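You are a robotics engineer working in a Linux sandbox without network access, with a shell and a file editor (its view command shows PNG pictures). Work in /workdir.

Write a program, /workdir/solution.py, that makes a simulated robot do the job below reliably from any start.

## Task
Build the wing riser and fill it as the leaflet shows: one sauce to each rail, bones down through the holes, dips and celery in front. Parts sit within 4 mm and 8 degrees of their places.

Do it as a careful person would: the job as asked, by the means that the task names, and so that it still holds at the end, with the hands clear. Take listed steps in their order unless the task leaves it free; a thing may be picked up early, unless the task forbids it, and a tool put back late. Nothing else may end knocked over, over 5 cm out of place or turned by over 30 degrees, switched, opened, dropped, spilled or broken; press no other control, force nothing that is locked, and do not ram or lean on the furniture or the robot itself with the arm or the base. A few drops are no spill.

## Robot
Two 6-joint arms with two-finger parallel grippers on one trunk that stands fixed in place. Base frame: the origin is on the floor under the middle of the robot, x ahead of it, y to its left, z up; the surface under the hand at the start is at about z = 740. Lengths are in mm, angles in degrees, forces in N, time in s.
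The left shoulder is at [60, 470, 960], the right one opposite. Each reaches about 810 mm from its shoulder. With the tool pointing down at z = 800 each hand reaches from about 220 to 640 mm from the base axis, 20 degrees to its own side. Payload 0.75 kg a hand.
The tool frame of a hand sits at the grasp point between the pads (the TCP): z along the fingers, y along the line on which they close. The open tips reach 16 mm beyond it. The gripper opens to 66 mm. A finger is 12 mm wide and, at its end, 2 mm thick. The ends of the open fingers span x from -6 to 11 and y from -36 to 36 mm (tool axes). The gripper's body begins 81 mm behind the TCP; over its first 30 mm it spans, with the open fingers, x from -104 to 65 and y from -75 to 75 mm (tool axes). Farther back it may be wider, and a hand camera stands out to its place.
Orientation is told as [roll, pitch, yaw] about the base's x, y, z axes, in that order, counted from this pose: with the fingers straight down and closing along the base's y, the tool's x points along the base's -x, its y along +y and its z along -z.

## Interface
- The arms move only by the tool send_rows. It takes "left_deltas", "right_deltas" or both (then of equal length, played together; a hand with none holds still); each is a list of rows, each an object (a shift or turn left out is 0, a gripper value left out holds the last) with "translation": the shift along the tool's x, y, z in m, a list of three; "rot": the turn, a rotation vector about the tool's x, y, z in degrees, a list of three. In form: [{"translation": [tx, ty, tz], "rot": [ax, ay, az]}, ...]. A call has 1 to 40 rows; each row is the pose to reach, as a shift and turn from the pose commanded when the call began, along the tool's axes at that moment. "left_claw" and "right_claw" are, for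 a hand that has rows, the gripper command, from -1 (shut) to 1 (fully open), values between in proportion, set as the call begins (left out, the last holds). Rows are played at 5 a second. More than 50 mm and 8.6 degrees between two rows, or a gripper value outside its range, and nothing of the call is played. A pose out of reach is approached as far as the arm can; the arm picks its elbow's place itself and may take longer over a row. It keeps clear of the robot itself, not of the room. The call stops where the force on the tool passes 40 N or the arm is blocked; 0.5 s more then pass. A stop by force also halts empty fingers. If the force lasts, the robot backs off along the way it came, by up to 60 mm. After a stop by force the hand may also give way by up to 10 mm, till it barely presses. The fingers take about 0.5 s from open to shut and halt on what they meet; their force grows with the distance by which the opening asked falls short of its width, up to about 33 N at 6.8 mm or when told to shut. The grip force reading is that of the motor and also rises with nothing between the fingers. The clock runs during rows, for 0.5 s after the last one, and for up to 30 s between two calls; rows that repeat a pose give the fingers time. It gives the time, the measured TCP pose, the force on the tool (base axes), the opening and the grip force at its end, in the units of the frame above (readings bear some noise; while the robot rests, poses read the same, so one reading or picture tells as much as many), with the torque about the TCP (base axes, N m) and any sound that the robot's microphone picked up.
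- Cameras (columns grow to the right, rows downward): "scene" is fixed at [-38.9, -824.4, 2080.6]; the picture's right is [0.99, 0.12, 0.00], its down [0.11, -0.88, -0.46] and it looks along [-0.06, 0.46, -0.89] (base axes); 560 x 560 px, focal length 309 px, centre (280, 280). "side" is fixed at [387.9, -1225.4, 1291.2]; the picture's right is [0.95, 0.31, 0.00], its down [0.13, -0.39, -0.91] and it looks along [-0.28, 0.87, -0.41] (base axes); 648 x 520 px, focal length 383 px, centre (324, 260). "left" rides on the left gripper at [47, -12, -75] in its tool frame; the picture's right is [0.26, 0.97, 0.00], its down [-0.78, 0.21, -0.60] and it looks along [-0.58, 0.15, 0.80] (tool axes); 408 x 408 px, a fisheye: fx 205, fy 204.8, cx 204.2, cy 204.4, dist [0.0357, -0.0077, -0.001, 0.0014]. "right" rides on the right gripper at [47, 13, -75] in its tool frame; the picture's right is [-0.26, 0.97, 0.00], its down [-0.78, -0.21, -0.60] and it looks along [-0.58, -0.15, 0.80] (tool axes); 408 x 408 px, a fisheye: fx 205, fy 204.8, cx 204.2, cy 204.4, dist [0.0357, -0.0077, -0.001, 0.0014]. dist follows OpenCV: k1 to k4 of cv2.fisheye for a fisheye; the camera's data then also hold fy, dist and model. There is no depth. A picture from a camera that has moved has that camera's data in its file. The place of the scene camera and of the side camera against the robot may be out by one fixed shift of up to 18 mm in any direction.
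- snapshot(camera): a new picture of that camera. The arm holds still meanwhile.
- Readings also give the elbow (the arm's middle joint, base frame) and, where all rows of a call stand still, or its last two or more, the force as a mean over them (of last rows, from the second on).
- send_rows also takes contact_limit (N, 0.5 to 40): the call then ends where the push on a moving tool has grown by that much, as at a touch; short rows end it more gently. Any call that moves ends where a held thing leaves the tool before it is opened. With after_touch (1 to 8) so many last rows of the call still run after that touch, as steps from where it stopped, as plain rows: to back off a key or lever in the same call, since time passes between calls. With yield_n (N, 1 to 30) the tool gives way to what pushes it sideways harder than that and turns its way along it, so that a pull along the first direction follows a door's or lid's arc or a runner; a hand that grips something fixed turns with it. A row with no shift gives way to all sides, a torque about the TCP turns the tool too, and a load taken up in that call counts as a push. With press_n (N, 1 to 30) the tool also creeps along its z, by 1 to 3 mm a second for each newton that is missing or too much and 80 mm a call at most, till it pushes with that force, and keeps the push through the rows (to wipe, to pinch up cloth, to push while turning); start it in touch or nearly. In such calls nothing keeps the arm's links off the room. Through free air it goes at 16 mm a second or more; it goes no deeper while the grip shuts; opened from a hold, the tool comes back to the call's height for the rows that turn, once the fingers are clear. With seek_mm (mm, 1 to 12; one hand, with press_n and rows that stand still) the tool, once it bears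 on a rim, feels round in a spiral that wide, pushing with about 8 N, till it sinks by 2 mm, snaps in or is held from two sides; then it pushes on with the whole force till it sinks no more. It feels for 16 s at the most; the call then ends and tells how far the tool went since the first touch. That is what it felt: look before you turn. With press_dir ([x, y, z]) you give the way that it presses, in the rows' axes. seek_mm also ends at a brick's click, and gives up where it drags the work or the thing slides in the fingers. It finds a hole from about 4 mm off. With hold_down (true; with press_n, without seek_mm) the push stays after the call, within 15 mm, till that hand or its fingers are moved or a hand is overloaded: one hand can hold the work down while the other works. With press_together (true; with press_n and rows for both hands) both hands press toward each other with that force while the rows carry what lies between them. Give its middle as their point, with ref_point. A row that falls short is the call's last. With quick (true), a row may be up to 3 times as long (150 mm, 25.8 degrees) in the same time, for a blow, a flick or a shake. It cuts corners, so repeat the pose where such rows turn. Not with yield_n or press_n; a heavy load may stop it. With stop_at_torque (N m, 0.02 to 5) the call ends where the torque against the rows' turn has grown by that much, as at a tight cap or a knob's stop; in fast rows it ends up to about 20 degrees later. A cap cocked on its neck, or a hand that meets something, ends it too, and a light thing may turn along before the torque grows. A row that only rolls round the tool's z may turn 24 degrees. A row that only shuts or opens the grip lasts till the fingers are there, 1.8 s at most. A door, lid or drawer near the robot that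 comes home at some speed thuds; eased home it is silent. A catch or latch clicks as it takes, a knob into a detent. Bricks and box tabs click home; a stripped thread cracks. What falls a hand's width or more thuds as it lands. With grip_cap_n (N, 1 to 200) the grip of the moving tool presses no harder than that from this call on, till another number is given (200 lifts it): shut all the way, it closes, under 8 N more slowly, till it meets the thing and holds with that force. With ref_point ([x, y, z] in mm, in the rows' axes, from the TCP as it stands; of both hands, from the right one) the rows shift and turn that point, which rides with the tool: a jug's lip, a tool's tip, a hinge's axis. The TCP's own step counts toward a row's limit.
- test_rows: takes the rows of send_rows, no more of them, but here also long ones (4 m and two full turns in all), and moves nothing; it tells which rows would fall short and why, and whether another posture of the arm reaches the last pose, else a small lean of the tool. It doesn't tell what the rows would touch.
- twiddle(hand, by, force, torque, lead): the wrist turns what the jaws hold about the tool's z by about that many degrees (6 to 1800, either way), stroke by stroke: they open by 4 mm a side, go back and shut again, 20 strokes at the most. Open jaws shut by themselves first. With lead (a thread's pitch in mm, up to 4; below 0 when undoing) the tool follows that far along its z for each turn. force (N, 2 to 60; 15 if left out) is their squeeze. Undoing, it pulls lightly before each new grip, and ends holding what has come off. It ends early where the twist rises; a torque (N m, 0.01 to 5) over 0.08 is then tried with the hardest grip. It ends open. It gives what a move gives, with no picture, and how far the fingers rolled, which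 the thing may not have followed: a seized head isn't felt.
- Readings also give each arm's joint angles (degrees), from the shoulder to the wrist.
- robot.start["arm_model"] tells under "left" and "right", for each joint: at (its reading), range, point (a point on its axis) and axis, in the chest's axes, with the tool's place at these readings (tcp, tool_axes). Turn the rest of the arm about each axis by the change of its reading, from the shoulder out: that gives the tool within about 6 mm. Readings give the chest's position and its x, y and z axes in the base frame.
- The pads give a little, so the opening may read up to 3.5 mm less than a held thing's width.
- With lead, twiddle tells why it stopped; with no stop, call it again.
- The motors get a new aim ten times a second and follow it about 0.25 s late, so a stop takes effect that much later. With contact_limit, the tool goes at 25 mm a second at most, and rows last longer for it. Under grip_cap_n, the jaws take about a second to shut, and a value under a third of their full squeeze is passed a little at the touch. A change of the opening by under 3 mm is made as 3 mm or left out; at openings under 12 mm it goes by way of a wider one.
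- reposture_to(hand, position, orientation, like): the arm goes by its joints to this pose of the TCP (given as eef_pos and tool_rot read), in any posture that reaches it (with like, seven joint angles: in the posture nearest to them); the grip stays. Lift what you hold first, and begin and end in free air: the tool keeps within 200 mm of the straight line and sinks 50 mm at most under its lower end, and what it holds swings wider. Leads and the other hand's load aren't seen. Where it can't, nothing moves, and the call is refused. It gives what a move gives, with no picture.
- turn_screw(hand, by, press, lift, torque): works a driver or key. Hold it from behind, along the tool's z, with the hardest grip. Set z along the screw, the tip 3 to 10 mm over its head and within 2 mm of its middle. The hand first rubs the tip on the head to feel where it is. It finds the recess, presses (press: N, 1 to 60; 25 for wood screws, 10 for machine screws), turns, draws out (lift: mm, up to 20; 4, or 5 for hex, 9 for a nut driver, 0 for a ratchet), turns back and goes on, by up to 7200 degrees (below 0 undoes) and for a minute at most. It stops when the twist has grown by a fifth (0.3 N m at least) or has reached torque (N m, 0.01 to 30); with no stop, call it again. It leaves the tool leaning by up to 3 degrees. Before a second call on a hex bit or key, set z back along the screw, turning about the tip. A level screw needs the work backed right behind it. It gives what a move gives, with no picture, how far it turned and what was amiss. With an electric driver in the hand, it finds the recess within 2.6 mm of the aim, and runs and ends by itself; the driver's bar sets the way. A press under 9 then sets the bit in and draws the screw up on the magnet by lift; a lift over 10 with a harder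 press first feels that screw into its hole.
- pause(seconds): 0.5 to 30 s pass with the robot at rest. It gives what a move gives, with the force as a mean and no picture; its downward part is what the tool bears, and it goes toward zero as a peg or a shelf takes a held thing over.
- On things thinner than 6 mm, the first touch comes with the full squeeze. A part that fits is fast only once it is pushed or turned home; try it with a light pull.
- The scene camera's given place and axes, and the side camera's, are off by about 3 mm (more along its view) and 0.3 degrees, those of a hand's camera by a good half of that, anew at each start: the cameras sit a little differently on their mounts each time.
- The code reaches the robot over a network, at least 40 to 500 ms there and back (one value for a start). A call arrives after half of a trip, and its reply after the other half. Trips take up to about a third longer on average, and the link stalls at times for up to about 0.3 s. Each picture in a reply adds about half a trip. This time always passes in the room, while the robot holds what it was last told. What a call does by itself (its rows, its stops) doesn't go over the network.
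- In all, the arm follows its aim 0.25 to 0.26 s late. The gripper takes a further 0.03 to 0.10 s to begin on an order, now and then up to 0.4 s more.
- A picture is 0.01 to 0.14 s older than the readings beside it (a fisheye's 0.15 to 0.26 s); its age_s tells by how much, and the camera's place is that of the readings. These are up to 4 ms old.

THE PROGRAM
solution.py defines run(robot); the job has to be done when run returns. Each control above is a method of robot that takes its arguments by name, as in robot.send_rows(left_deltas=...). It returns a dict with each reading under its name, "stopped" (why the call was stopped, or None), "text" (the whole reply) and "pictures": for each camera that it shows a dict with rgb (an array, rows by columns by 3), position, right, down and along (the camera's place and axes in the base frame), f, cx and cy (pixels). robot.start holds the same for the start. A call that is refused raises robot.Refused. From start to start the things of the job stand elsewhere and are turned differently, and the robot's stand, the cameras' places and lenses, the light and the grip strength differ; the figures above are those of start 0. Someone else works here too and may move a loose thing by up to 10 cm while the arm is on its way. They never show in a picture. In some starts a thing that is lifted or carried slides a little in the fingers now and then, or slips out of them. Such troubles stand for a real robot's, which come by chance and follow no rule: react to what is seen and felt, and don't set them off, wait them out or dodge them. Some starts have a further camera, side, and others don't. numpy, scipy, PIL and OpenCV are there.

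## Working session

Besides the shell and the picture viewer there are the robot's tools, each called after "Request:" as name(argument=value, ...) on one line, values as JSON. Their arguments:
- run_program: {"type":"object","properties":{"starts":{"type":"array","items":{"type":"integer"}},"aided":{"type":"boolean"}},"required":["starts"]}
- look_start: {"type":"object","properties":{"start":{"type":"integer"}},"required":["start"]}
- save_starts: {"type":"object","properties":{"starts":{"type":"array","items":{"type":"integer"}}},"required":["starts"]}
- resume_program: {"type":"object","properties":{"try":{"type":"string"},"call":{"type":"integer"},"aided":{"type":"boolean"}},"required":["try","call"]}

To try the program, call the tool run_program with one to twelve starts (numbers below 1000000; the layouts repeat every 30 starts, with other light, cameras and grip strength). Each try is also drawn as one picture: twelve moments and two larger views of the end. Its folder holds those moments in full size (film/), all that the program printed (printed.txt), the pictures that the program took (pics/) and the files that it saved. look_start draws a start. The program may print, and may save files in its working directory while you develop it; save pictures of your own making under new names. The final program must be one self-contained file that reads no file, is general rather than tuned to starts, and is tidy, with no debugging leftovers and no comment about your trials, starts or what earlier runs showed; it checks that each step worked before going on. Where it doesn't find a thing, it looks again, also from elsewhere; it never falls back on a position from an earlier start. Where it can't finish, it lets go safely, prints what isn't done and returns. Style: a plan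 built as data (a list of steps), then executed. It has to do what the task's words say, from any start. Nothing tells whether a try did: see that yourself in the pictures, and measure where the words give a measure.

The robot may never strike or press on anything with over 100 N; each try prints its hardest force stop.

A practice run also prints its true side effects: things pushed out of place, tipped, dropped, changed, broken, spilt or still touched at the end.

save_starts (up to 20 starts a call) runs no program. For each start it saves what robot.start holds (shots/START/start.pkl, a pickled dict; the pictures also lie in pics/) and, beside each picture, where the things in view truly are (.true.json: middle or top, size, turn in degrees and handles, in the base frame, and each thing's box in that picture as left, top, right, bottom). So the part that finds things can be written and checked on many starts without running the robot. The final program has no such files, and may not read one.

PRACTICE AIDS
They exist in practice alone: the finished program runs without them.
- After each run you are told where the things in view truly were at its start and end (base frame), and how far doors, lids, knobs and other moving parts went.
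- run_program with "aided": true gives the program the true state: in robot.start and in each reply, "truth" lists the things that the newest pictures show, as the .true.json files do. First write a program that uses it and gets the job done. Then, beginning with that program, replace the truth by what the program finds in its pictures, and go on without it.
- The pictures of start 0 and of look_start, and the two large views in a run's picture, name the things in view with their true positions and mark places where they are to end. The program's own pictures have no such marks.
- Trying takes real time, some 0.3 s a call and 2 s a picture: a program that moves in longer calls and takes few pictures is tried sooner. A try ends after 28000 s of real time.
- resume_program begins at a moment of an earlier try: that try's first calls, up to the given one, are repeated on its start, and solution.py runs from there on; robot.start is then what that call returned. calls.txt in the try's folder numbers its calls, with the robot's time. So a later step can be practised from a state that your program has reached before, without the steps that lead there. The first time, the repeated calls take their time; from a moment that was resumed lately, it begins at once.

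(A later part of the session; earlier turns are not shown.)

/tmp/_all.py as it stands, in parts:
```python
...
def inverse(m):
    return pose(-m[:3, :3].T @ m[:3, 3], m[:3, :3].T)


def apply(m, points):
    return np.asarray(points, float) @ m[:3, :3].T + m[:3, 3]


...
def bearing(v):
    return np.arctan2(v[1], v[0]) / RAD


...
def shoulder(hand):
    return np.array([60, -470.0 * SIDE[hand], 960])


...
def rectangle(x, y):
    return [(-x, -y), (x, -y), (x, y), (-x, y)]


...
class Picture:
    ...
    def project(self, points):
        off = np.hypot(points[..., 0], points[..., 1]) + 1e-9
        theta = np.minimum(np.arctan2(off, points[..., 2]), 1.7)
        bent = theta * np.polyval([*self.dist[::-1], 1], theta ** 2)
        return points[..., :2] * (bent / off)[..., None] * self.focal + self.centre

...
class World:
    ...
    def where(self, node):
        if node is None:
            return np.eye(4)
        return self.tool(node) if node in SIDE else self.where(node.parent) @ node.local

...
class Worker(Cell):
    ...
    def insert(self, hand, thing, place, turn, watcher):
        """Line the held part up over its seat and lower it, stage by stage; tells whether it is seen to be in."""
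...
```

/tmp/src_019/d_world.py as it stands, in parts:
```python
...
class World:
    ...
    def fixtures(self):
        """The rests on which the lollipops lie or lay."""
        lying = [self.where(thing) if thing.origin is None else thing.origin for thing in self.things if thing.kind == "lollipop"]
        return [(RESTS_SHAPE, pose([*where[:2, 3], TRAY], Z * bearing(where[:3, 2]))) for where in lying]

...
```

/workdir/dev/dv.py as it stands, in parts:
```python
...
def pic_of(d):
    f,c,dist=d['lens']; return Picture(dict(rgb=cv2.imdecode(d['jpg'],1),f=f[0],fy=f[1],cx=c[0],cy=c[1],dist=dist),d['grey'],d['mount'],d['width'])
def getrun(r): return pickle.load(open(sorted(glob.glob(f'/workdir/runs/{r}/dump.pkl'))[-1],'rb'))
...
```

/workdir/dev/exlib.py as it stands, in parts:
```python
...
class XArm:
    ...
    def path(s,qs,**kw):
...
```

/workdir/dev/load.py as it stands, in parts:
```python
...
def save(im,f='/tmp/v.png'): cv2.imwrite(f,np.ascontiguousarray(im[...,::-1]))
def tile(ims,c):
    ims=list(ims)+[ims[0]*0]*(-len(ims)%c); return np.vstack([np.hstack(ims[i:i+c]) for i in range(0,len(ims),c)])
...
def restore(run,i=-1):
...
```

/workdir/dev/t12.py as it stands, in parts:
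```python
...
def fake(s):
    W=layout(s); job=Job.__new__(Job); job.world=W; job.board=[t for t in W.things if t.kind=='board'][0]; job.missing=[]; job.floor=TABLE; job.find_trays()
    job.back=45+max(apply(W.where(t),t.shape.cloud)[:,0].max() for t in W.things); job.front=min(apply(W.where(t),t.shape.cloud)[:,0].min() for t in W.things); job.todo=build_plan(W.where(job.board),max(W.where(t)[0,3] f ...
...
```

```bash
cd /workdir; cat > /tmp/far2.py <<'E'
import sys; sys.path.insert(0,'/workdir/dev')
from t12 import *
for s in range(30):
    job=fake(s); W=job.world; L=[W.where(t)[:3,3] for t in W.things if t.kind=='lollipop']; d=sorted(np.hypot(*(p-shoulder('right'))[:2]) for p in L)[::-1]
    far=max(L,key=lambda p:np.hypot(*(p-shoulder('right'))[:2])); B=W.where(job.board); F=job.fixtures[1][1]
    print(s,np.round(d[:3]),far.round(),'board',B[:2,3].round(),'%.0f'%bearing(B[:3,0]),'tray',F[:2,3].round(),'%.1f'%bearing(F[:3,0]), 'rail',max(W.where(t)[0,3] for t in W.things if t.kind=='rail'))
E
python3 /tmp/far2.py; cat src/j_finder.py
```

```text
0 [630. 605. 583.] [ 626. -193.  762.] board [499.   7.] -3 tray [ 501. -300.] -2.0 rail 632.0
1 [612. 590. 572.] [ 636. -263.  762.] board [508. -35.] 1 tray [ 505. -364.] -5.0 rail 637.0
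2 [646. 616. 592.] [ 621. -150.  762.] board [502.  53.] -1 tray [ 496. -258.] -2.0 rail 632.0
3 [633. 607. 587.] [ 629. -193.  762.] board [516.  -4.] 0 tray [ 506. -303.] -1.0 rail 632.0
4 [634. 611. 592.] [ 628. -188.  762.] board [502.   3.] -89 tray [ 508. -301.] 0.0 rail 632.0
5 [624. 604. 589.] [ 619. -193.  762.] board [512.  10.] 0 tray [ 507. -315.] 5.0 rail 632.0
6 [617. 592. 574.] [ 619. -209.  762.] board [486.  22.] 0 tray [ 494. -317.] -2.0 rail 632.0
7 [631. 607. 588.] [ 618. -176.  762.] board [512.  10.] 0 tray [ 501. -292.] 2.0 rail 630.0
8 [641. 615. 595.] [ 634. -185.  762.] board [503.  13.] 2 tray [ 511. -295.] -1.0 rail 632.0
9 [632. 611. 594.] [ 627. -190.  762.] board [484.  15.] 2 tray [ 511. -307.] 2.0 rail 638.0
10 [627. 601. 581.] [ 616. -179.  762.] board [512.  10.] 0 tray [ 494. -290.] 0.0 rail 632.0
11 [637. 606. 578.] [576. -96. 762.] board [448. 109.] -2 tray [ 458. -210.] 1.0 rail 582.0
12 [683. 660. 639.] [ 666. -155.  762.] board [558.  57.] -2 tray [ 548. -269.] 1.0 rail 684.0
13 [654. 635. 621.] [ 661. -211.  762.] board [518. -22.] 2 tray [ 544. -327.] 2.0 rail 682.0
14 [615. 595. 581.] [ 640. -265.  762.] board [470. -48.] 2 tray [ 514. -371.] -2.0 rail 623.0
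15 [732. 703. 678.] [679. -79. 762.] board [522. 117.] 1 tray [ 560. -193.] 1.0 rail 688.0
16 [721. 688. 659.] [677. -98. 762.] board [532. 116.] 0 tray [ 548. -201.] -4.0 rail 686.0
17 [691. 664. 642.] [ 664. -134.  762.] board [554.  56.] 2 tray [ 544. -247.] 0.0 rail 682.0
18 [607. 588. 575.] [ 622. -241.  762.] board [493. -43.] -1 tray [ 504. -356.] 2.0 rail 632.0
19 [644. 616. 594.] [ 616. -144.  762.] board [473.  47.] 1 tray [ 495. -257.] 0.0 rail 632.0
20 [612. 591. 576.] [ 619. -221.  762.] board [492. -11.] -3 tray [ 500. -335.] 1.0 rail 632.0
21 [619. 592. 569.] [ 580. -133.  762.] board [452.  59.] 1 tray [ 465. -251.] 3.0 rail 582.0
22 [614. 594. 580.] [ 631. -245.  762.] board [506. -52.] -3 tray [ 510. -357.] 0.0 rail 632.0
23 [602. 587. 577.] [ 613. -233.  762.] board [512. -40.] 0 tray [ 504. -356.] 6.0 rail 632.0
24 [638. 613. 593.] [ 638. -201.  762.] board [493.   5.] -4 tray [ 513. -309.] -2.0 rail 632.0
25 [690. 668. 651.] [ 675. -158.  762.] board [509.  31.] -1 tray [ 561. -277.] 3.0 rail 682.0
26 [667. 635. 606.] [ 630. -123.  762.] board [504. 103.] 1 tray [ 501. -226.] -4.0 rail 627.0
27 [634. 610. 591.] [ 635. -203.  762.] board [502.   6.] 1 tray [ 512. -313.] -1.0 rail 632.0
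28 [626. 605. 589.] [ 633. -217.  762.] board [515.   0.] 1 tray [ 513. -329.] 0.0 rail 632.0
29 [691. 666. 647.] [ 669. -144.  762.] board [547.  54.] 2 tray [ 552. -260.] 2.0 rail 682.0
# ---------------------------------------------------------------- finding the parts

# How each kind lies at the start, and how closely: tilts and turn, then shifts.
LYING = {
    "board": (pose(Z * (TABLE + BOARD_THICKNESS)), (0.03, 0.03, 6, 25, 25, 0.2)),
    "pan": (pose(Z * TRAY), (0.3, 0.3, 2.5, 4, 4, 1)),
    "side": (pose(Z * TRAY), (0.7, 0.7, 3, 5, 5, 1)),
    "rail": (pose(Z * (TRAY + 8)), (0.3, 0.3, 2, 4, 4, 1)),
    "lollipop": (pose(Z * (TRAY + MEAT_RADIUS), Y * 85), (0.1, 2, 6, 4, 4, 1)),
    "cup": (pose(Z * TRAY), (0.2, 0.2, 0.1, 4, 4, 1)),
    "celery": (pose(Z * TRAY), (2, 0.5, 6, 4, 4, 1)),
}
# How a part may lie on any flat top after a fall or a move.
RESTING = {"side": [pose(), pose(Z * 4.5, X * 90), pose(Z * 4.5, X * -90)], "lollipop": [pose(Z * MEAT_RADIUS, Y * 101)]}
FLAT, ASTRAY, FOUND_AGAIN = (0.7, 0.7, 4, 5, 5, 1.5), (7, 7, 5, 6, 6, 7), (0.03, 0.03, 1.5, 3, 3, 0.2)
PARTS = ([("pan", None)] + [("rail", None)] * 3 + [("side", None)] * 2 + [("cup", colour) for colour in ("red", "green", "pale")]
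         + [("lollipop", colour) for colour in ("yellow", "brown", "red")] * 3 + [("celery", None)] * 2)
TALLEST = 125.0
BETWEEN_VIEWS = spread_of(0.8, 0.8, 0.8, 2.5, 2.5, 2.5)
View = namedtuple("View", "hand joints picture camera top")


@functools.lru_cache(None)
def shape_of(kind, colour=None):
    return board_shape() if kind == "board" else KINDS[kind].shape(*[colour] * bool(colour))


class TopView:
    """A picture's cues, thrown onto the plane of the trays."""
    STEP, HALF = 1.5, 330

    def __init__(self, picture, camera, middle):
        self.eye, self.corner = camera[:3, 3], middle[:2] - self.HALF
        line = np.arange(0, 2 * self.HALF, self.STEP)
        grid = np.dstack([*np.meshgrid(line + self.corner[0], line + self.corner[1]), np.full((len(line),) * 2, TRAY)])
        pixels = picture.project(apply(inverse(camera), grid))
        clear = lookup(picture.clear, pixels) > 0.99
        clear[[0, -1]] = clear[:, [0, -1]] = False
        self.cues = np.where(clear, [cv2.GaussianBlur(lookup(cue, pixels), (0, 0), 0.8) for cue in picture.cues], np.nan)

    def read(self, cue, points, shifts):
        """The cues at these points under each of these level shifts; NaN where the picture doesn't show them."""
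        scale = (self.eye[2] - TRAY) / np.maximum(self.eye[2] - points[:, 2], 20) / self.STEP
        cells = [np.clip(((points[:, k] - self.eye[k] + shifts[:, k, None]) * scale + (self.eye[k] - self.corner[k]) / self.STEP
                          + 0.5).astype(np.int32), 0, self.cues.shape[1] - 1) for k in (1, 0)]
        return self.cues[cue, cells[0], cells[1]]

    def contrast(self, shape, where, shifts, slack):
        """How well the shape's outline parts its colours from the rest, under each of these shifts."""
        index, outward = shape.outline(apply(inverse(where), self.eye))
        scores = []
        for cue in np.unique(shape.cue[index]):
            if CUES[cue] != "any" and (CUES[cue] != "light" or shape.rim.all()):
                own = np.flatnonzero(shape.cue[index] == cue)
                own = own[::len(own) // 36 + 1]
                inner, outer = (self.read(cue, apply(where, shape.points[index[own]] + way * outward[own]), shifts)
                                for way in (-slack, slack))
                step = np.clip(inner - outer, -0.5, 1)
                scores.append(np.nansum(step, 1) / np.maximum(np.isfinite(step).sum(1), 0.75 * len(own)))
        return np.min(scores, 0) if scores else np.zeros(len(shifts))

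    def proposals(self, thing, lying, slack=3.0, reach=160):
        """Poses at which a thing may lie like this, the likeliest first."""
        shape, found = thing.shape, []
        turns = KINDS[thing.kind].turns if thing.kind in ("pan", "rail", "celery", "cup") else 1
        yaws = np.arange(0, 360 / turns, 1.8 * slack / shape.radius / RAD)
        main, heart = np.bincount(shape.cue[shape.cue != CUES.index("any")]).argmax(), apply(lying, shape.heart)
        line = np.arange(-40, 40, 1.3 * slack)
        near = np.dstack(np.meshgrid(line, line)).reshape(-1, 2)
        for tile in itertools.product(np.arange(-reach, reach + 1, 80), repeat=2):
            spot = np.r_[self.corner + self.HALF + tile, 0]
            shifts = near[(self.read(main, spot + heart + AROUND, near) > 0.5).sum(1) >= 2]
            for yaw in yaws if len(shifts) else ():
                where = pose(spot, Z * yaw) @ lying
                scores = self.contrast(shape, where, shifts, slack)
                found += [(scores[k], shifted(where, np.r_[shifts[k], 0])) for k in np.argsort(-scores)[:12] if scores[k] > 0.3]
        kept = []
        for _, where in sorted(found, key=lambda entry: -entry[0]):
            if all(np.linalg.norm(where[:3, 3] - other[:3, 3]) > 7 * slack or where[:3, 0] @ other[:3, 0] < -0.85 and turns == 1
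                   for other in kept):
                kept.append(where)
                yield where


class Finder(Worker):
    """Finds the board and the parts, and finds again what has gone from its place."""

    def __init__(self, robot):
        super().__init__(robot)
        self.board = self.world.create("board", shape_of("board"))
        self.missing = [self.world.create(kind, shape_of(kind, colour), colour) for kind, colour in PARTS]

    def survey(self, hand, spot, swing, distance=280.0):
        """Take a picture of a spot from above, leaning away from the shoulder and swung round by so much."""
        way = unit(0.55 * heading(bearing(spot - shoulder(hand)) + swing) - Z)
        self.floor = TABLE + TALLEST
        try:
            return self.go_and_see(hand, spot, distance, lambda ways: 6 * ways @ way) and self.picture(hand)
        finally:
            self.floor = TABLE

    def suppose(self, thing, where, sigmas):
        """Start the thing off at a pose found in a picture."""
        self.world.put(thing, None, where, level_spread(where, sigmas))

    def spot_board(self, hand, picture, spot):
        """Look for the board's outline, then for the turn at which its grooves and pockets fit."""
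        world, fits, (lying, sigmas) = self.world, [], LYING["board"]
        for where in itertools.islice(TopView(picture, world.camera(hand), spot).proposals(self.board, lying, slack=10), 1):
            for quarter in range(4):
                self.suppose(self.board, where @ pose(turn=Z * 90 * quarter), sigmas)
                fit = world.compare(hand, picture, self.board)[0]
                fits.append((fit.edges * fit.seen, fit.edges, self.board.local))
        fits.sort(key=lambda fit: -fit[0])
        if fits and fits[0][0] > max(150, 1.25 * fits[1][0]) and fits[0][1] > 0.66:
            self.suppose(self.board, fits[0][2], sigmas)
            world.things.append(self.board)

    def find_board(self):
        """Find the board, and calibrate the arms by looking at it from several sides."""
        world = self.world
        for hand in SIDE:
            spots, good = itertools.cycle([(520, 20), (500, 130), (500, -100), (430, 20), (620, 20)]), 0
            for swing in (0, -70, 70, -30, 30, 0, -90, 90, -50, 50):
                known = self.board in world.things
                spot = world.where(self.board)[:3, 3] - Y * SIDE[hand] * 30 + 5 * Z if known else np.r_[next(spots), TABLE]
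                picture = self.survey(hand, spot, swing, 240 if good else 300)
                if picture and not known:
                    self.spot_board(hand, picture, spot)
                good += bool(picture) and self.board in world.things and world.observe(hand, picture, self.board, edges=0.62)[1]
                if good == 4:
                    break
            self.rest(hand)
            if good < 2:
                raise Trouble(f"the {hand} camera doesn't find the board")
        self.board.views = 3

    def overlaps(self, shape, where):
        """Whether a part here would take up another's room; on the board and in the pan it may lie."""
        cloud = apply(where, shape.cloud)
        return any((other.shape.distance(apply(inverse(self.world.where(other)), cloud))
                    < (-5 if other.kind in ("board", "pan") else 1)).mean() > 0.12 for other in self.world.things)

    def view(self, hand, picture, spot):
        """Check the known things against a picture, and keep it for the search."""
        world = self.world
        for thing in sorted(world.things, key=lambda thing: -thing.views):
            if np.linalg.norm(world.where(thing)[:3, 3] - world.camera(hand)[:3, 3]) < 420:
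                fit, good = world.observe(hand, picture, thing, edges=0.55, inside=0.65)
                good = good or self.catch_up(hand, picture, thing)
                thing.views = min(thing.views + 1, 3) if good else thing.views - (fit.seen > 25)
        return View(hand, world.joints[hand], picture, world.camera(hand), TopView(picture, world.camera(hand), spot))

    def fit(self, view, thing, where, spread):
        back = inverse(view.camera)
        return match(view.picture, thing.shape, back @ where, [(s, back @ at) for s, at in self.world.bodies(view.hand)], spread)

    def support(self, views, thing, where):
        """How many edge samples speak for this pose in all the pictures, less those against; 0 if it doesn't convince."""
        fits = [fit for view in views for fit in [self.fit(view, thing, where, BETWEEN_VIEWS)] if fit.seen > 15]
        seen, edges, inside = np.reshape([(fit.seen, fit.edges, fit.inside) for fit in fits], (-1, 3)).T
        if ((edges > 0.65) & (inside > 0.7)).sum() < 2 or seen @ edges < 0.6 * seen.sum() or seen @ inside < 0.7 * seen.sum():
            return 0
        return seen @ (edges - 0.3 - 2 * (1 - inside))

    def fuse(self, views, thing, where, sigmas):
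        """The pose near this one that suits the pictures best, taking them in turn; None if the first doesn't show it."""
        spread = level_spread(where, sigmas)
        for view in views:
            fit = self.fit(view, thing, where, spread + BETWEEN_VIEWS / 4)
            if fit.seen > 20 and fit.edges > 0.55 and fit.inside > 0.7:
                damping = np.linalg.inv(np.eye(6) + fit.information @ BETWEEN_VIEWS / 4)
                pull = (fit.information + np.linalg.inv(spread + BETWEEN_VIEWS / 4)) @ fit.twist
                spread = np.linalg.inv(np.linalg.inv(spread) + damping @ fit.information)
                where = where @ small_pose(spread @ damping @ pull)
            elif view is views[0]:
                return None
        return where

    def ways_to_lie(self, thing):
        """How a part that has left its tray may lie: on the counter, on the board or on the riser."""
        tops = [TABLE + 2, TABLE + BOARD_THICKNESS]
        if thing.kind in ("rail", "lollipop") and any(other.step and other.kind == "side" for other in self.world.things):
            tops += [tops[1] + top - GROOVE_DEPTH + RAIL_THICKNESS for top in STEP_TOPS]
        return [(shifted(rest, Z * top), [FLAT, ASTRAY]) for top in tops for rest in RESTING.get(thing.kind, [pose()])]

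    def guesses(self, views, wanted, astray):
        """Lists of poses, each with its sigmas, at which parts of one sort seem to be; the likelier list comes first."""
        thing = wanted[0]
        turns = [views[k:] + views[:k] for k in range(len(views))]
        yield [(self.fuse(order, thing, where, sigmas), sigmas) for each in wanted for where in each.hunches
               for sigmas in (FLAT, ASTRAY) for order in turns]
        lying, sigmas = LYING[thing.kind]
        for lying, choice in [(lying, [sigmas])] + self.ways_to_lie(thing) * astray:
            yield [(self.fuse(order if ASTRAY in choice else order[:1], thing, where, sigmas), sigmas) for order in turns
                   for where in itertools.islice((where for where in itertools.islice(order[0].top.proposals(thing, lying), 12)
                                                  if not self.overlaps(thing.shape, where)), 4) for sigmas in choice]

    def search(self, views, astray):
        """Give up the loose things that the pictures contradict, and look in them for the missing ones."""
        world, new = self.world, []
        for thing in [thing for thing in world.things if thing.views <= 0 and not thing.step and thing is not self.board]:
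            self.forget(thing)
        for sort in dict.fromkeys((thing.kind, thing.colour) for thing in self.missing):
            wanted = [thing for thing in self.missing if (thing.kind, thing.colour) == sort]
            for guesses in self.guesses(views, wanted, astray):
                guesses = [guess for guess in guesses if guess[0] is not None]
                while wanted and guesses:
                    scores = [self.support(views, wanted[0], where) * (0.85 if sigmas is ASTRAY else 1) for where, sigmas in guesses]
                    if max(scores) <= 0:
                        break
                    new.append(wanted.pop())
                    self.suppose(new[-1], *guesses[np.argmax(scores)])
                    self.missing.remove(new[-1])
                    world.things.append(new[-1])
                    guesses = [guess for guess in guesses if not self.overlaps(new[-1].shape, guess[0])]
                if not wanted:
                    break
        for view in views:
            now = world.joints[view.hand]
            world.moved(view.hand, view.joints)
            for thing in new:
                thing.views += world.observe(view.hand, view.picture, thing, edges=0.6, inside=0.7)[1]
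            world.moved(view.hand, now)

    def forget(self, thing, *hunches):
        """Count a part as missing, with poses at which it is worth looking for it first."""
        thing.hunches = [self.world.where(thing), *hunches]
        thing.parent, thing.step, thing.found, thing.views = None, None, None, 0
        self.world.things.remove(thing)
        self.missing.append(thing)

    def look_over(self, hand, spots, swings, astray):
        pictures = ((self.survey(hand, spot, swing), spot) for spot, swing in zip(spots, swings))
        self.search([self.view(hand, picture, spot) for picture, spot in pictures if picture], astray)
        self.rest(hand)

    def find_parts(self, hands, astray=False):
        """Look over the counter on both sides of the board till every part has been seen twice."""
        world, middle = self.world, self.world.where(self.board)[1, 3]
        trays = [(430, 250), (600, 250), (600, 400), (430, 400), (500, 320)]
        rounds = [((0, 30, -30, 0, 60), trays), ((-50, -40, 40, 60, -70), trays),
                  ((0, 40, -40, 0, 70), [(400, 90), (620, 110), (660, 0), (400, 0), (500, 40)]),
                  ((0, 0, 30, -30, 0), [(680, 200), (680, 380), (600, 540), (430, 540), (520, 480)]), ((70, 60, 0, -50, 0), trays)]
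        for k, (swings, spots) in enumerate(rounds):
            for hand in hands:
                self.look_over(hand, [np.array([x, middle - SIDE[hand] * y, TRAY + 10]) for x, y in spots], swings, astray or k > 0)
                if not self.missing and all(thing.views > 1 for thing in world.things if not thing.step):
                    return

    def find_trays(self):
        """Place the trays by the parts that lie on them."""
        self.fixtures = []
        for thing in self.world.things:
            thing.found = self.world.where(thing)
        for kind, axis in (("rail", 0), ("lollipop", 2)):
            poses = np.array([self.world.where(thing) for thing in self.world.things if thing.kind == kind])
            if len(poses):
                yaw = np.median([bearing(way * np.sign(way[0])) for way in poses[:, :3, axis]])
                middle = pose([*np.median(poses[:, :2, 3], axis=0), TABLE], Z * yaw)
                self.fixtures += [(shape, middle @ at) for shape, at in FIXTURES[kind]]

    def free_hands(self, spot):
        """The empty hands, brought to rest; the one nearer to the spot comes first."""
        hands = sorted((hand for hand in SIDE if not self.world.held(hand)), key=lambda hand: np.linalg.norm(shoulder(hand) - spot))
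        for hand in hands:
            self.rest(hand)
        return hands

    def find_board_again(self):
        """Search about the board's last place for a pose at which it fits a picture, with all that rides on it."""
        world, last, sigmas = self.world, self.board.local, LYING["board"][1]
        riders = [self.board] + [thing for thing in world.things if thing.step]
        shifts = sorted(itertools.product(range(-90, 91, 30), range(-90, 91, 30), [0]), key=np.linalg.norm)

        def agreement(hand, picture, shift):
            self.suppose(self.board, shifted(last, shift), sigmas)
            fit = world.compare(hand, picture, self.board)[0]
            if fit.seen < 60:
                return 0
            self.suppose(self.board, self.board.local @ small_pose(fit.twist), FOUND_AGAIN)
            fits = [world.compare(hand, picture, thing)[0] for thing in riders]
            return sum(fit.seen * fit.edges * fit.inside for fit in fits) / max(sum(fit.seen for fit in fits), 1)

        for hand in self.free_hands(last[:3, 3]):
            for picture in filter(None, (self.survey(hand, last[:3, 3], swing) for swing in (0, -50, 50))):
                if any(agreement(hand, picture, shift) > 0.55 for shift in shifts) and self.look(hand, *riders, picture=picture):
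                    return self.rest(hand)
                self.suppose(self.board, last, FOUND_AGAIN)
            self.rest(hand)
        raise Trouble("the board isn't found again")

    def find_again(self, thing):
        """Search about the place from which a part has gone, then the whole counter."""
        world, spot = self.world, np.r_[thing.hunches[0][:2, 3], TRAY + 10]
        hands = self.free_hands(spot)
        for other in world.things:
            if np.linalg.norm(world.where(other)[:3, 3] - spot) < 200:
                other.views = 1
        for hand, swings in zip(hands * 2, [(0, -50, 50, 25), (-25, 80, -80, 0)]):
            self.look_over(hand, [spot + 40 * heading(90 * k + swings[0]) for k in range(4)], swings, astray=True)
            if not self.missing:
                return
        self.find_parts(hands, astray=True)
```

```bash
cd /workdir; cat dev/dv.py; sed -n 110,220p src/d_world.py; grep -n "searched\|STEP" runs/025_start135/log.txt | head -20
```

```text
# dv.py RUN idx... : overlays from dump.pkl ; no idx: list
from load import *
import functools
@functools.lru_cache(None)
def shp(k,c): return board_shape() if k=='board' else KINDS[k].shape(*([c] if c else []))
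def pic_of(d):
    f,c,dist=d['lens']; return Picture(dict(rgb=cv2.imdecode(d['jpg'],1),f=f[0],fy=f[1],cx=c[0],cy=c[1],dist=dist),d['grey'],d['mount'],d['width'])
def getrun(r): return pickle.load(open(sorted(glob.glob(f'/workdir/runs/{r}/dump.pkl'))[-1],'rb'))
def line(i,d): return '%d c%d %s '%(i,d['call'],d['hand'][0])+' '.join('%s%s(%d %.2f %.2f %.0f)'%('' if r[2] else '!',r[1].replace(' lollipop','L').replace(' ',''),*r[3:7]) for r in d['res'])
if __name__=='__main__':
    D=getrun(sys.argv[1]); a=sys.argv[2:]
    if a and ':' in a[0]:
        lo,hi=a[0].split(':')
        for i in range(len(D))[int(lo or 0):int(hi or 9999)]: print(line(i,D[i]))
    else:
        ims=[]; s=1.25 if len(a)>2 else 2
        for i in map(int,a):
            d=D[i]; print(line(i,d)); p=pic_of(d); im=overlay(p,[(shp(k,c),M) for k,c,M in d['things']],s)[::-1,::-1].copy(); cv2.putText(im,str(i),(3,14),0,.5,(255,255,0),1); ims.append(im)
        save(tile(ims,min(3,len(ims))))
            slope = self.slope(node.parent)
            slope[:, node.states] = adjoint(self.where(node))
            return slope
        q, states, slope = self.joints[node], self.states[node], self.slope(None)
        _, axes, points = forward(node, q + self.joint_error(node, q))
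        joints = np.vstack([axes.T, np.cross(points, axes).T * RAD])
        slope[:, states[OFFSET]] = slope[:, states[PLAY]] = joints
        slope[:, states[SAG]] = joints @ self.bending(node, q)
        slope[:, states[STAND]] = adjoint(pose(shoulder(node)))
        return slope

    def camera_slope(self, hand):
        slope = self.slope(hand)
        slope[:, self.states[hand][MOUNT]] = adjoint(self.camera(hand))
        return slope

    def doubt(self, node, against, at):
        """The covariance of the node's pose against another's, as a twist in the frame `at`."""
        slope = adjoint(inverse(at)) @ (self.slope(node) - self.slope(against))
        return slope @ self.covariance @ slope.T

    # ------------------------------------------------------------ things

    def create(self, kind, shape, colour=None):
        """A thing that has its states in the filter, but is not among the things found yet."""
        count = len(self.covariance)
        self.covariance = np.pad(self.covariance, (0, 6))
        return Thing(kind, shape, np.arange(count, count + 6), colour)

    def put(self, thing, parent, local, spread):
        """Forget what was known of the thing, and start from this pose."""
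        thing.parent, thing.local = parent, local
        self.covariance[thing.states] = self.covariance[:, thing.states] = 0
        self.loosen(thing, spread)

    def loosen(self, thing, spread):
        self.covariance[np.ix_(thing.states, thing.states)] += spread

    def attach(self, thing, parent):
        """Let the thing ride on another parent from where it is."""
        where = self.where(thing)
        change = np.eye(len(self.covariance))
        change[thing.states] = adjoint(inverse(where)) @ (self.slope(thing) - self.slope(parent))
        self.covariance = change @ self.covariance @ change.T
        thing.parent, thing.local = parent, inverse(self.where(parent)) @ where

    def forearm(self, hand, q=None):
        _, axes, points = forward(hand, self.joints[hand] if q is None else q)
        return frame(SIDE[hand] * axes[3], axes[1], points[3])

    def bodies(self, hand, without=()):
        """The shapes and poses of all that is about a hand, with the other arm."""
        other = OTHER[hand]
        return ([(thing.shape, self.where(thing)) for thing in self.things if thing not in without]
                + [(hand_shape(round(self.widths[other])), self.tool(other)), (FOREARM_SHAPE, self.forearm(other))])

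    def held(self, hand):
        return next((thing for thing in self.things if thing.parent == hand), None)

    def grasps(self, hand):
        return is_held(self.held(hand).grip, self.widths[hand])

    # ------------------------------------------------------------ measurements

    def correct(self, slope, information, pull, shrink=True):
        """Take in a measurement of slope @ states, given in information form."""
        shared = self.covariance @ slope.T
        gain = shared @ np.linalg.inv(np.eye(len(pull)) + information @ slope @ shared)
        step = gain @ pull
        for hand in SIDE:
            self.errors[hand] += step[self.states[hand]]
        for thing in self.things:
            thing.local = thing.local @ small_pose(step[thing.states])
        if shrink:
            self.covariance -= gain @ information @ shared.T
            self.covariance = (self.covariance + self.covariance.T) / 2

    def level(self, thing):
        """Take in that a thing is not rolled about its x, which the outline of a stick hardly tells."""
        where = self.where(thing)
        roll = np.arctan2(where[2, 1], where[2, 2]) / RAD
        self.correct((adjoint(inverse(where)) @ self.slope(thing))[:1], np.array([[4.0]]), np.array([-4 * roll]))

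    def compare(self, hand, picture, thing, extra=0.0):
        """Match the thing to the picture without taking the result in."""
        camera, where = self.camera(hand), self.where(thing)
        slope = adjoint(inverse(where)) @ (self.slope(thing) - self.camera_slope(hand))
        spread = slope @ self.covariance @ slope.T + PICTURE_FLOOR + extra
        others = [(shape, inverse(camera) @ at) for shape, at in self.bodies(hand, [thing])]
        return match(picture, thing.shape, inverse(camera) @ where, others, spread), slope, spread

    def observe(self, hand, picture, thing, edges=0.45, inside=0.55):
        """Match the thing to the picture and take the result in, if it fits; gives the match and whether it did."""
        for again in (True, True, False):
            found, slope, spread = self.compare(hand, picture, thing)
            if found.seen < 12 or found.edges < edges or found.inside < inside or found.misfit > MISFIT:
                return found, False
            pull = (found.information + np.linalg.inv(spread)) @ found.twist
            damping = np.linalg.inv(np.eye(6) + found.information @ PICTURE_FLOOR)
            far = again and (np.abs(found.twist[:3]).max() > 3 or np.abs(found.twist[3:]).max() > 12)
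            self.correct(slope, damping @ found.information, damping @ pull, shrink=not far)
            if thing.kind == "celery" and thing.parent not in SIDE:
                self.level(thing)
            if not far:
                return found, True


1:  #0 c49 p13 t55 searched 11s  missing 14
2:  #1 c66 p18 t82 searched 6s  missing []
3:#2 c68 p18 t91 cpu22 STEP 0 pan None
11:#4 c104 p32 t139 cpu26 STEP 1 side None
24:#6 c151 p50 t207 cpu31 STEP 2 side None
37:#8 c203 p74 t269 cpu35 STEP 3 rail None
46:#10 c245 p90 t327 cpu39 STEP 4 rail None
56:#12 c288 p108 t377 cpu43 STEP 5 rail None
66:#14 c333 p126 t432 cpu47 STEP 6 lollipop yellow
77:#16 c383 p146 t490 cpu51 STEP 7 lollipop yellow
90:#19 c450 p170 t586 cpu64 STEP 8 lollipop yellow
92:  #21 c464 p174 t602 searched 0s [('yellow lollipop', [-0.0, 85.0, 0.0, 684.0, -135.0, 763.0])] missing []
93:#22 c466 p174 t607 cpu67 STEP 8 lollipop yellow
95:  #24 c478 p178 t620 searched 0s [('yellow lollipop', [-0.0, 84.0, 1.0, 683.0, -135.0, 764.0])] missing []
96:#25 c480 p178 t625 cpu69 STEP 8 lollipop yellow
109:#28 c546 p202 t716 cpu78 STEP 9 lollipop brown
120:#30 c597 p222 t775 cpu82 STEP 10 lollipop brown
133:#33 c664 p246 t881 cpu106 STEP 11 lollipop brown
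136:  #35 c678 p250 t897 searched 0s [('brown lollipop', [-0.0, 85.0, 0.0, 683.0, -76.0, 761.0])] missing []
137:#36 c680 p250 t901 cpu109 STEP 11 lollipop brown
```

```bash
cd /workdir; cat > /tmp/tr.py <<'E'
import sys; sys.path.insert(0,'/workdir/dev')
from dv import *
run=sys.argv[1]; D=getrun(run); job=restore(run,2); F=job.fixtures[1][1]
ims=[]
for i in map(int,sys.argv[2:]):
    d=D[i]; p=pic_of(d); s=1.5; im=cv2.resize(p.rgb,None,fx=s,fy=s,interpolation=cv2.INTER_CUBIC)
    M=inverse(d['camera'])@F
    for (x,y,z,col) in ((165,140,12,(255,0,0)),(160,135,4,(0,0,255))):
        c=np.array(rectangle(x,y)); pts=np.vstack([np.linspace(c[k-1],c[k],16) for k in range(4)]); P=apply(M,np.c_[pts,np.full(len(pts),z)]); P=P[P[:,2]>10]
        for u in p.project(P): cv2.circle(im,tuple(np.round((u+.5)*s-.5).astype(int).tolist()),1,col,-1)
    ims.append(im[::-1,::-1])
save(tile(ims,2))
E
python3 /tmp/tr.py 025_start135 8 9 10 11
```

```text
(no output)
```

View /tmp/v.png

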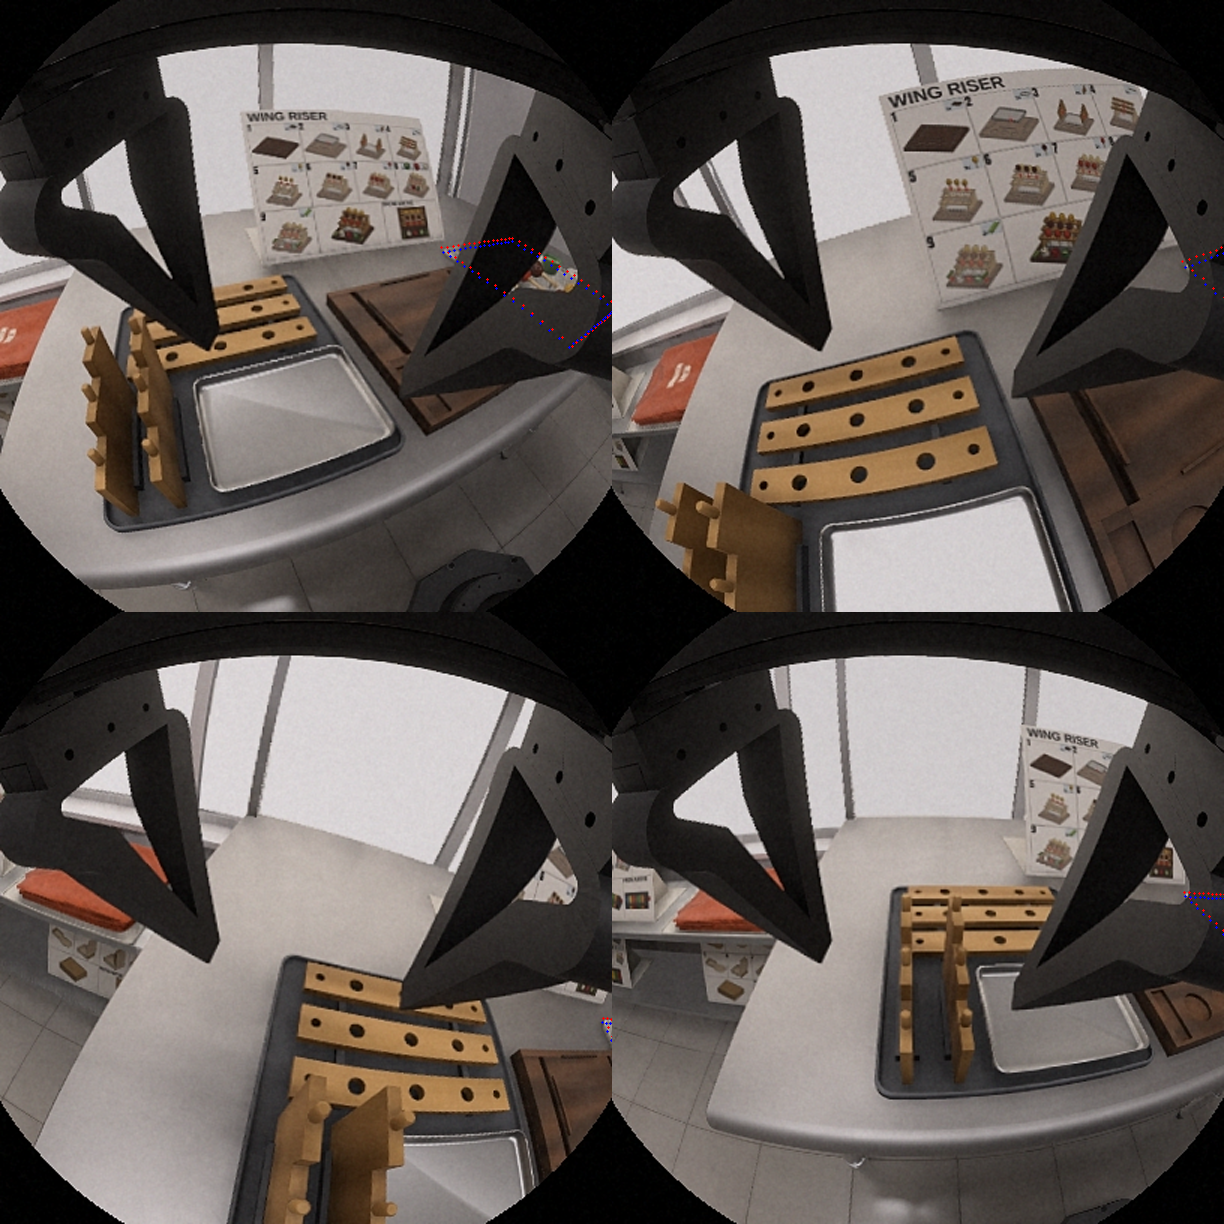

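```bash
cd /workdir; python3 /tmp/tr.py 025_start135 13 16
```

```text
(no output)
```

View /tmp/v.png

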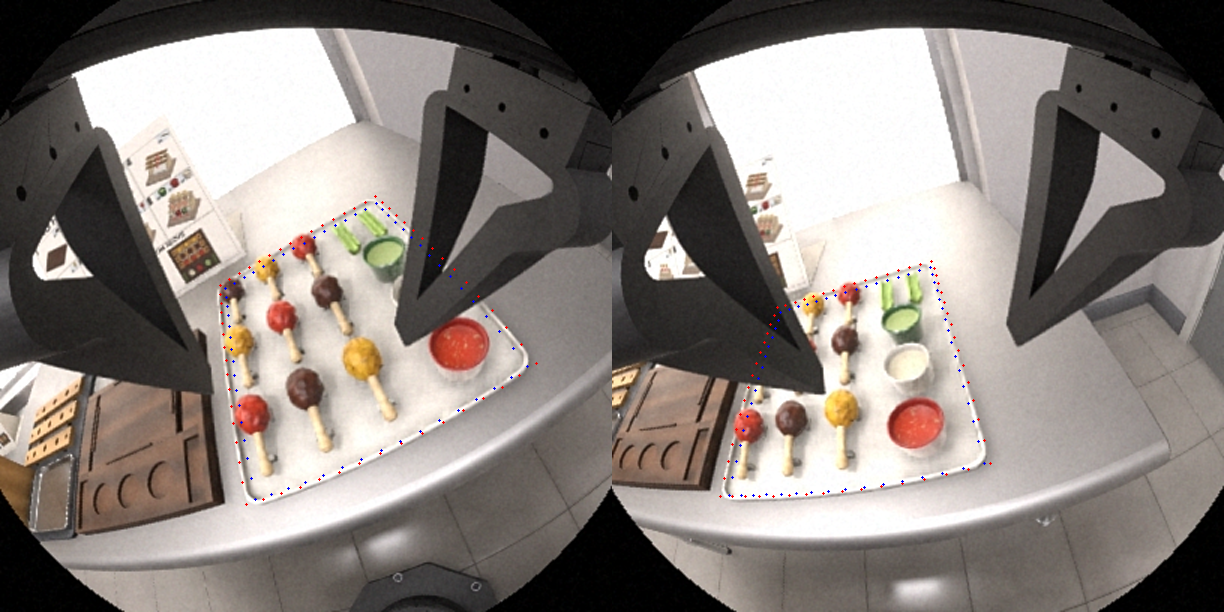

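```bash
cd /workdir; for s in 132 137 149 133 135; do echo == $s; awk '/STEP/{k=$7" "$8" "$9} /pick|over cost/{if(k~/lolli/) printf "%s ", $0 ~ /over/ ? "(o" $7 ")" : $7"/"$9}' runs/025_start$s/log.txt; echo; done; cat dev/ed.py
```

```text
== 132
0.1/19 6.4/31 (o4.3) 4.6/29 (o4.4) 0.0/20 3.9/29 (o3.7) 4.2/42 (o3.5) 0.3/21 3.7/42 (o3.5) 3.7/43 (o3.5) 
== 137
0.0/20 6.3/32 (o4.7) 4.1/29 (o4.0) 0.0/26 1.1/6 3.9/36 (o3.4) 0.2/26 0.8/1 3.7/41 (o3.5) 
== 149
0.0/20 10.6/30 (o4.7) 4.5/34 (o3.9) 0.0/26 2.1/16 4.1/35 (o3.8) 0.1/27 0.8/1 3.6/41 (o3.6) 
== 133
1.0/12 4.1/29 (o4.0) 0.0/31 0.0/12 4.3/36 (o3.5) 0.0/31 0.0/6 3.7/36 (o3.4) 0.2/28 
== 135
0.5/13 3.9/32 (o3.7) 4.9/37 (o3.5) 0.1/13 3.7/42 (o3.6) 
def sub(p,a,b):
    p='/workdir/'+(p if '/' in p else 'src/'+p+'.py'*(not p.endswith('.py'))); s=open(p).read(); assert s.count(a)>=1,(p,a); open(p,'w').write(s.replace(a,b))
def cut(p,a,z,b):
    "replace from a up to (not including) z; z None = end"
    p='/workdir/'+(p if '/' in p else 'src/'+p+'.py'*(not p.endswith('.py'))); s=open(p).read(); i=s.index(a); j=len(s) if z is None else s.index(z,i+1); open(p,'w').write(s[:i]+b+s[j:])
```

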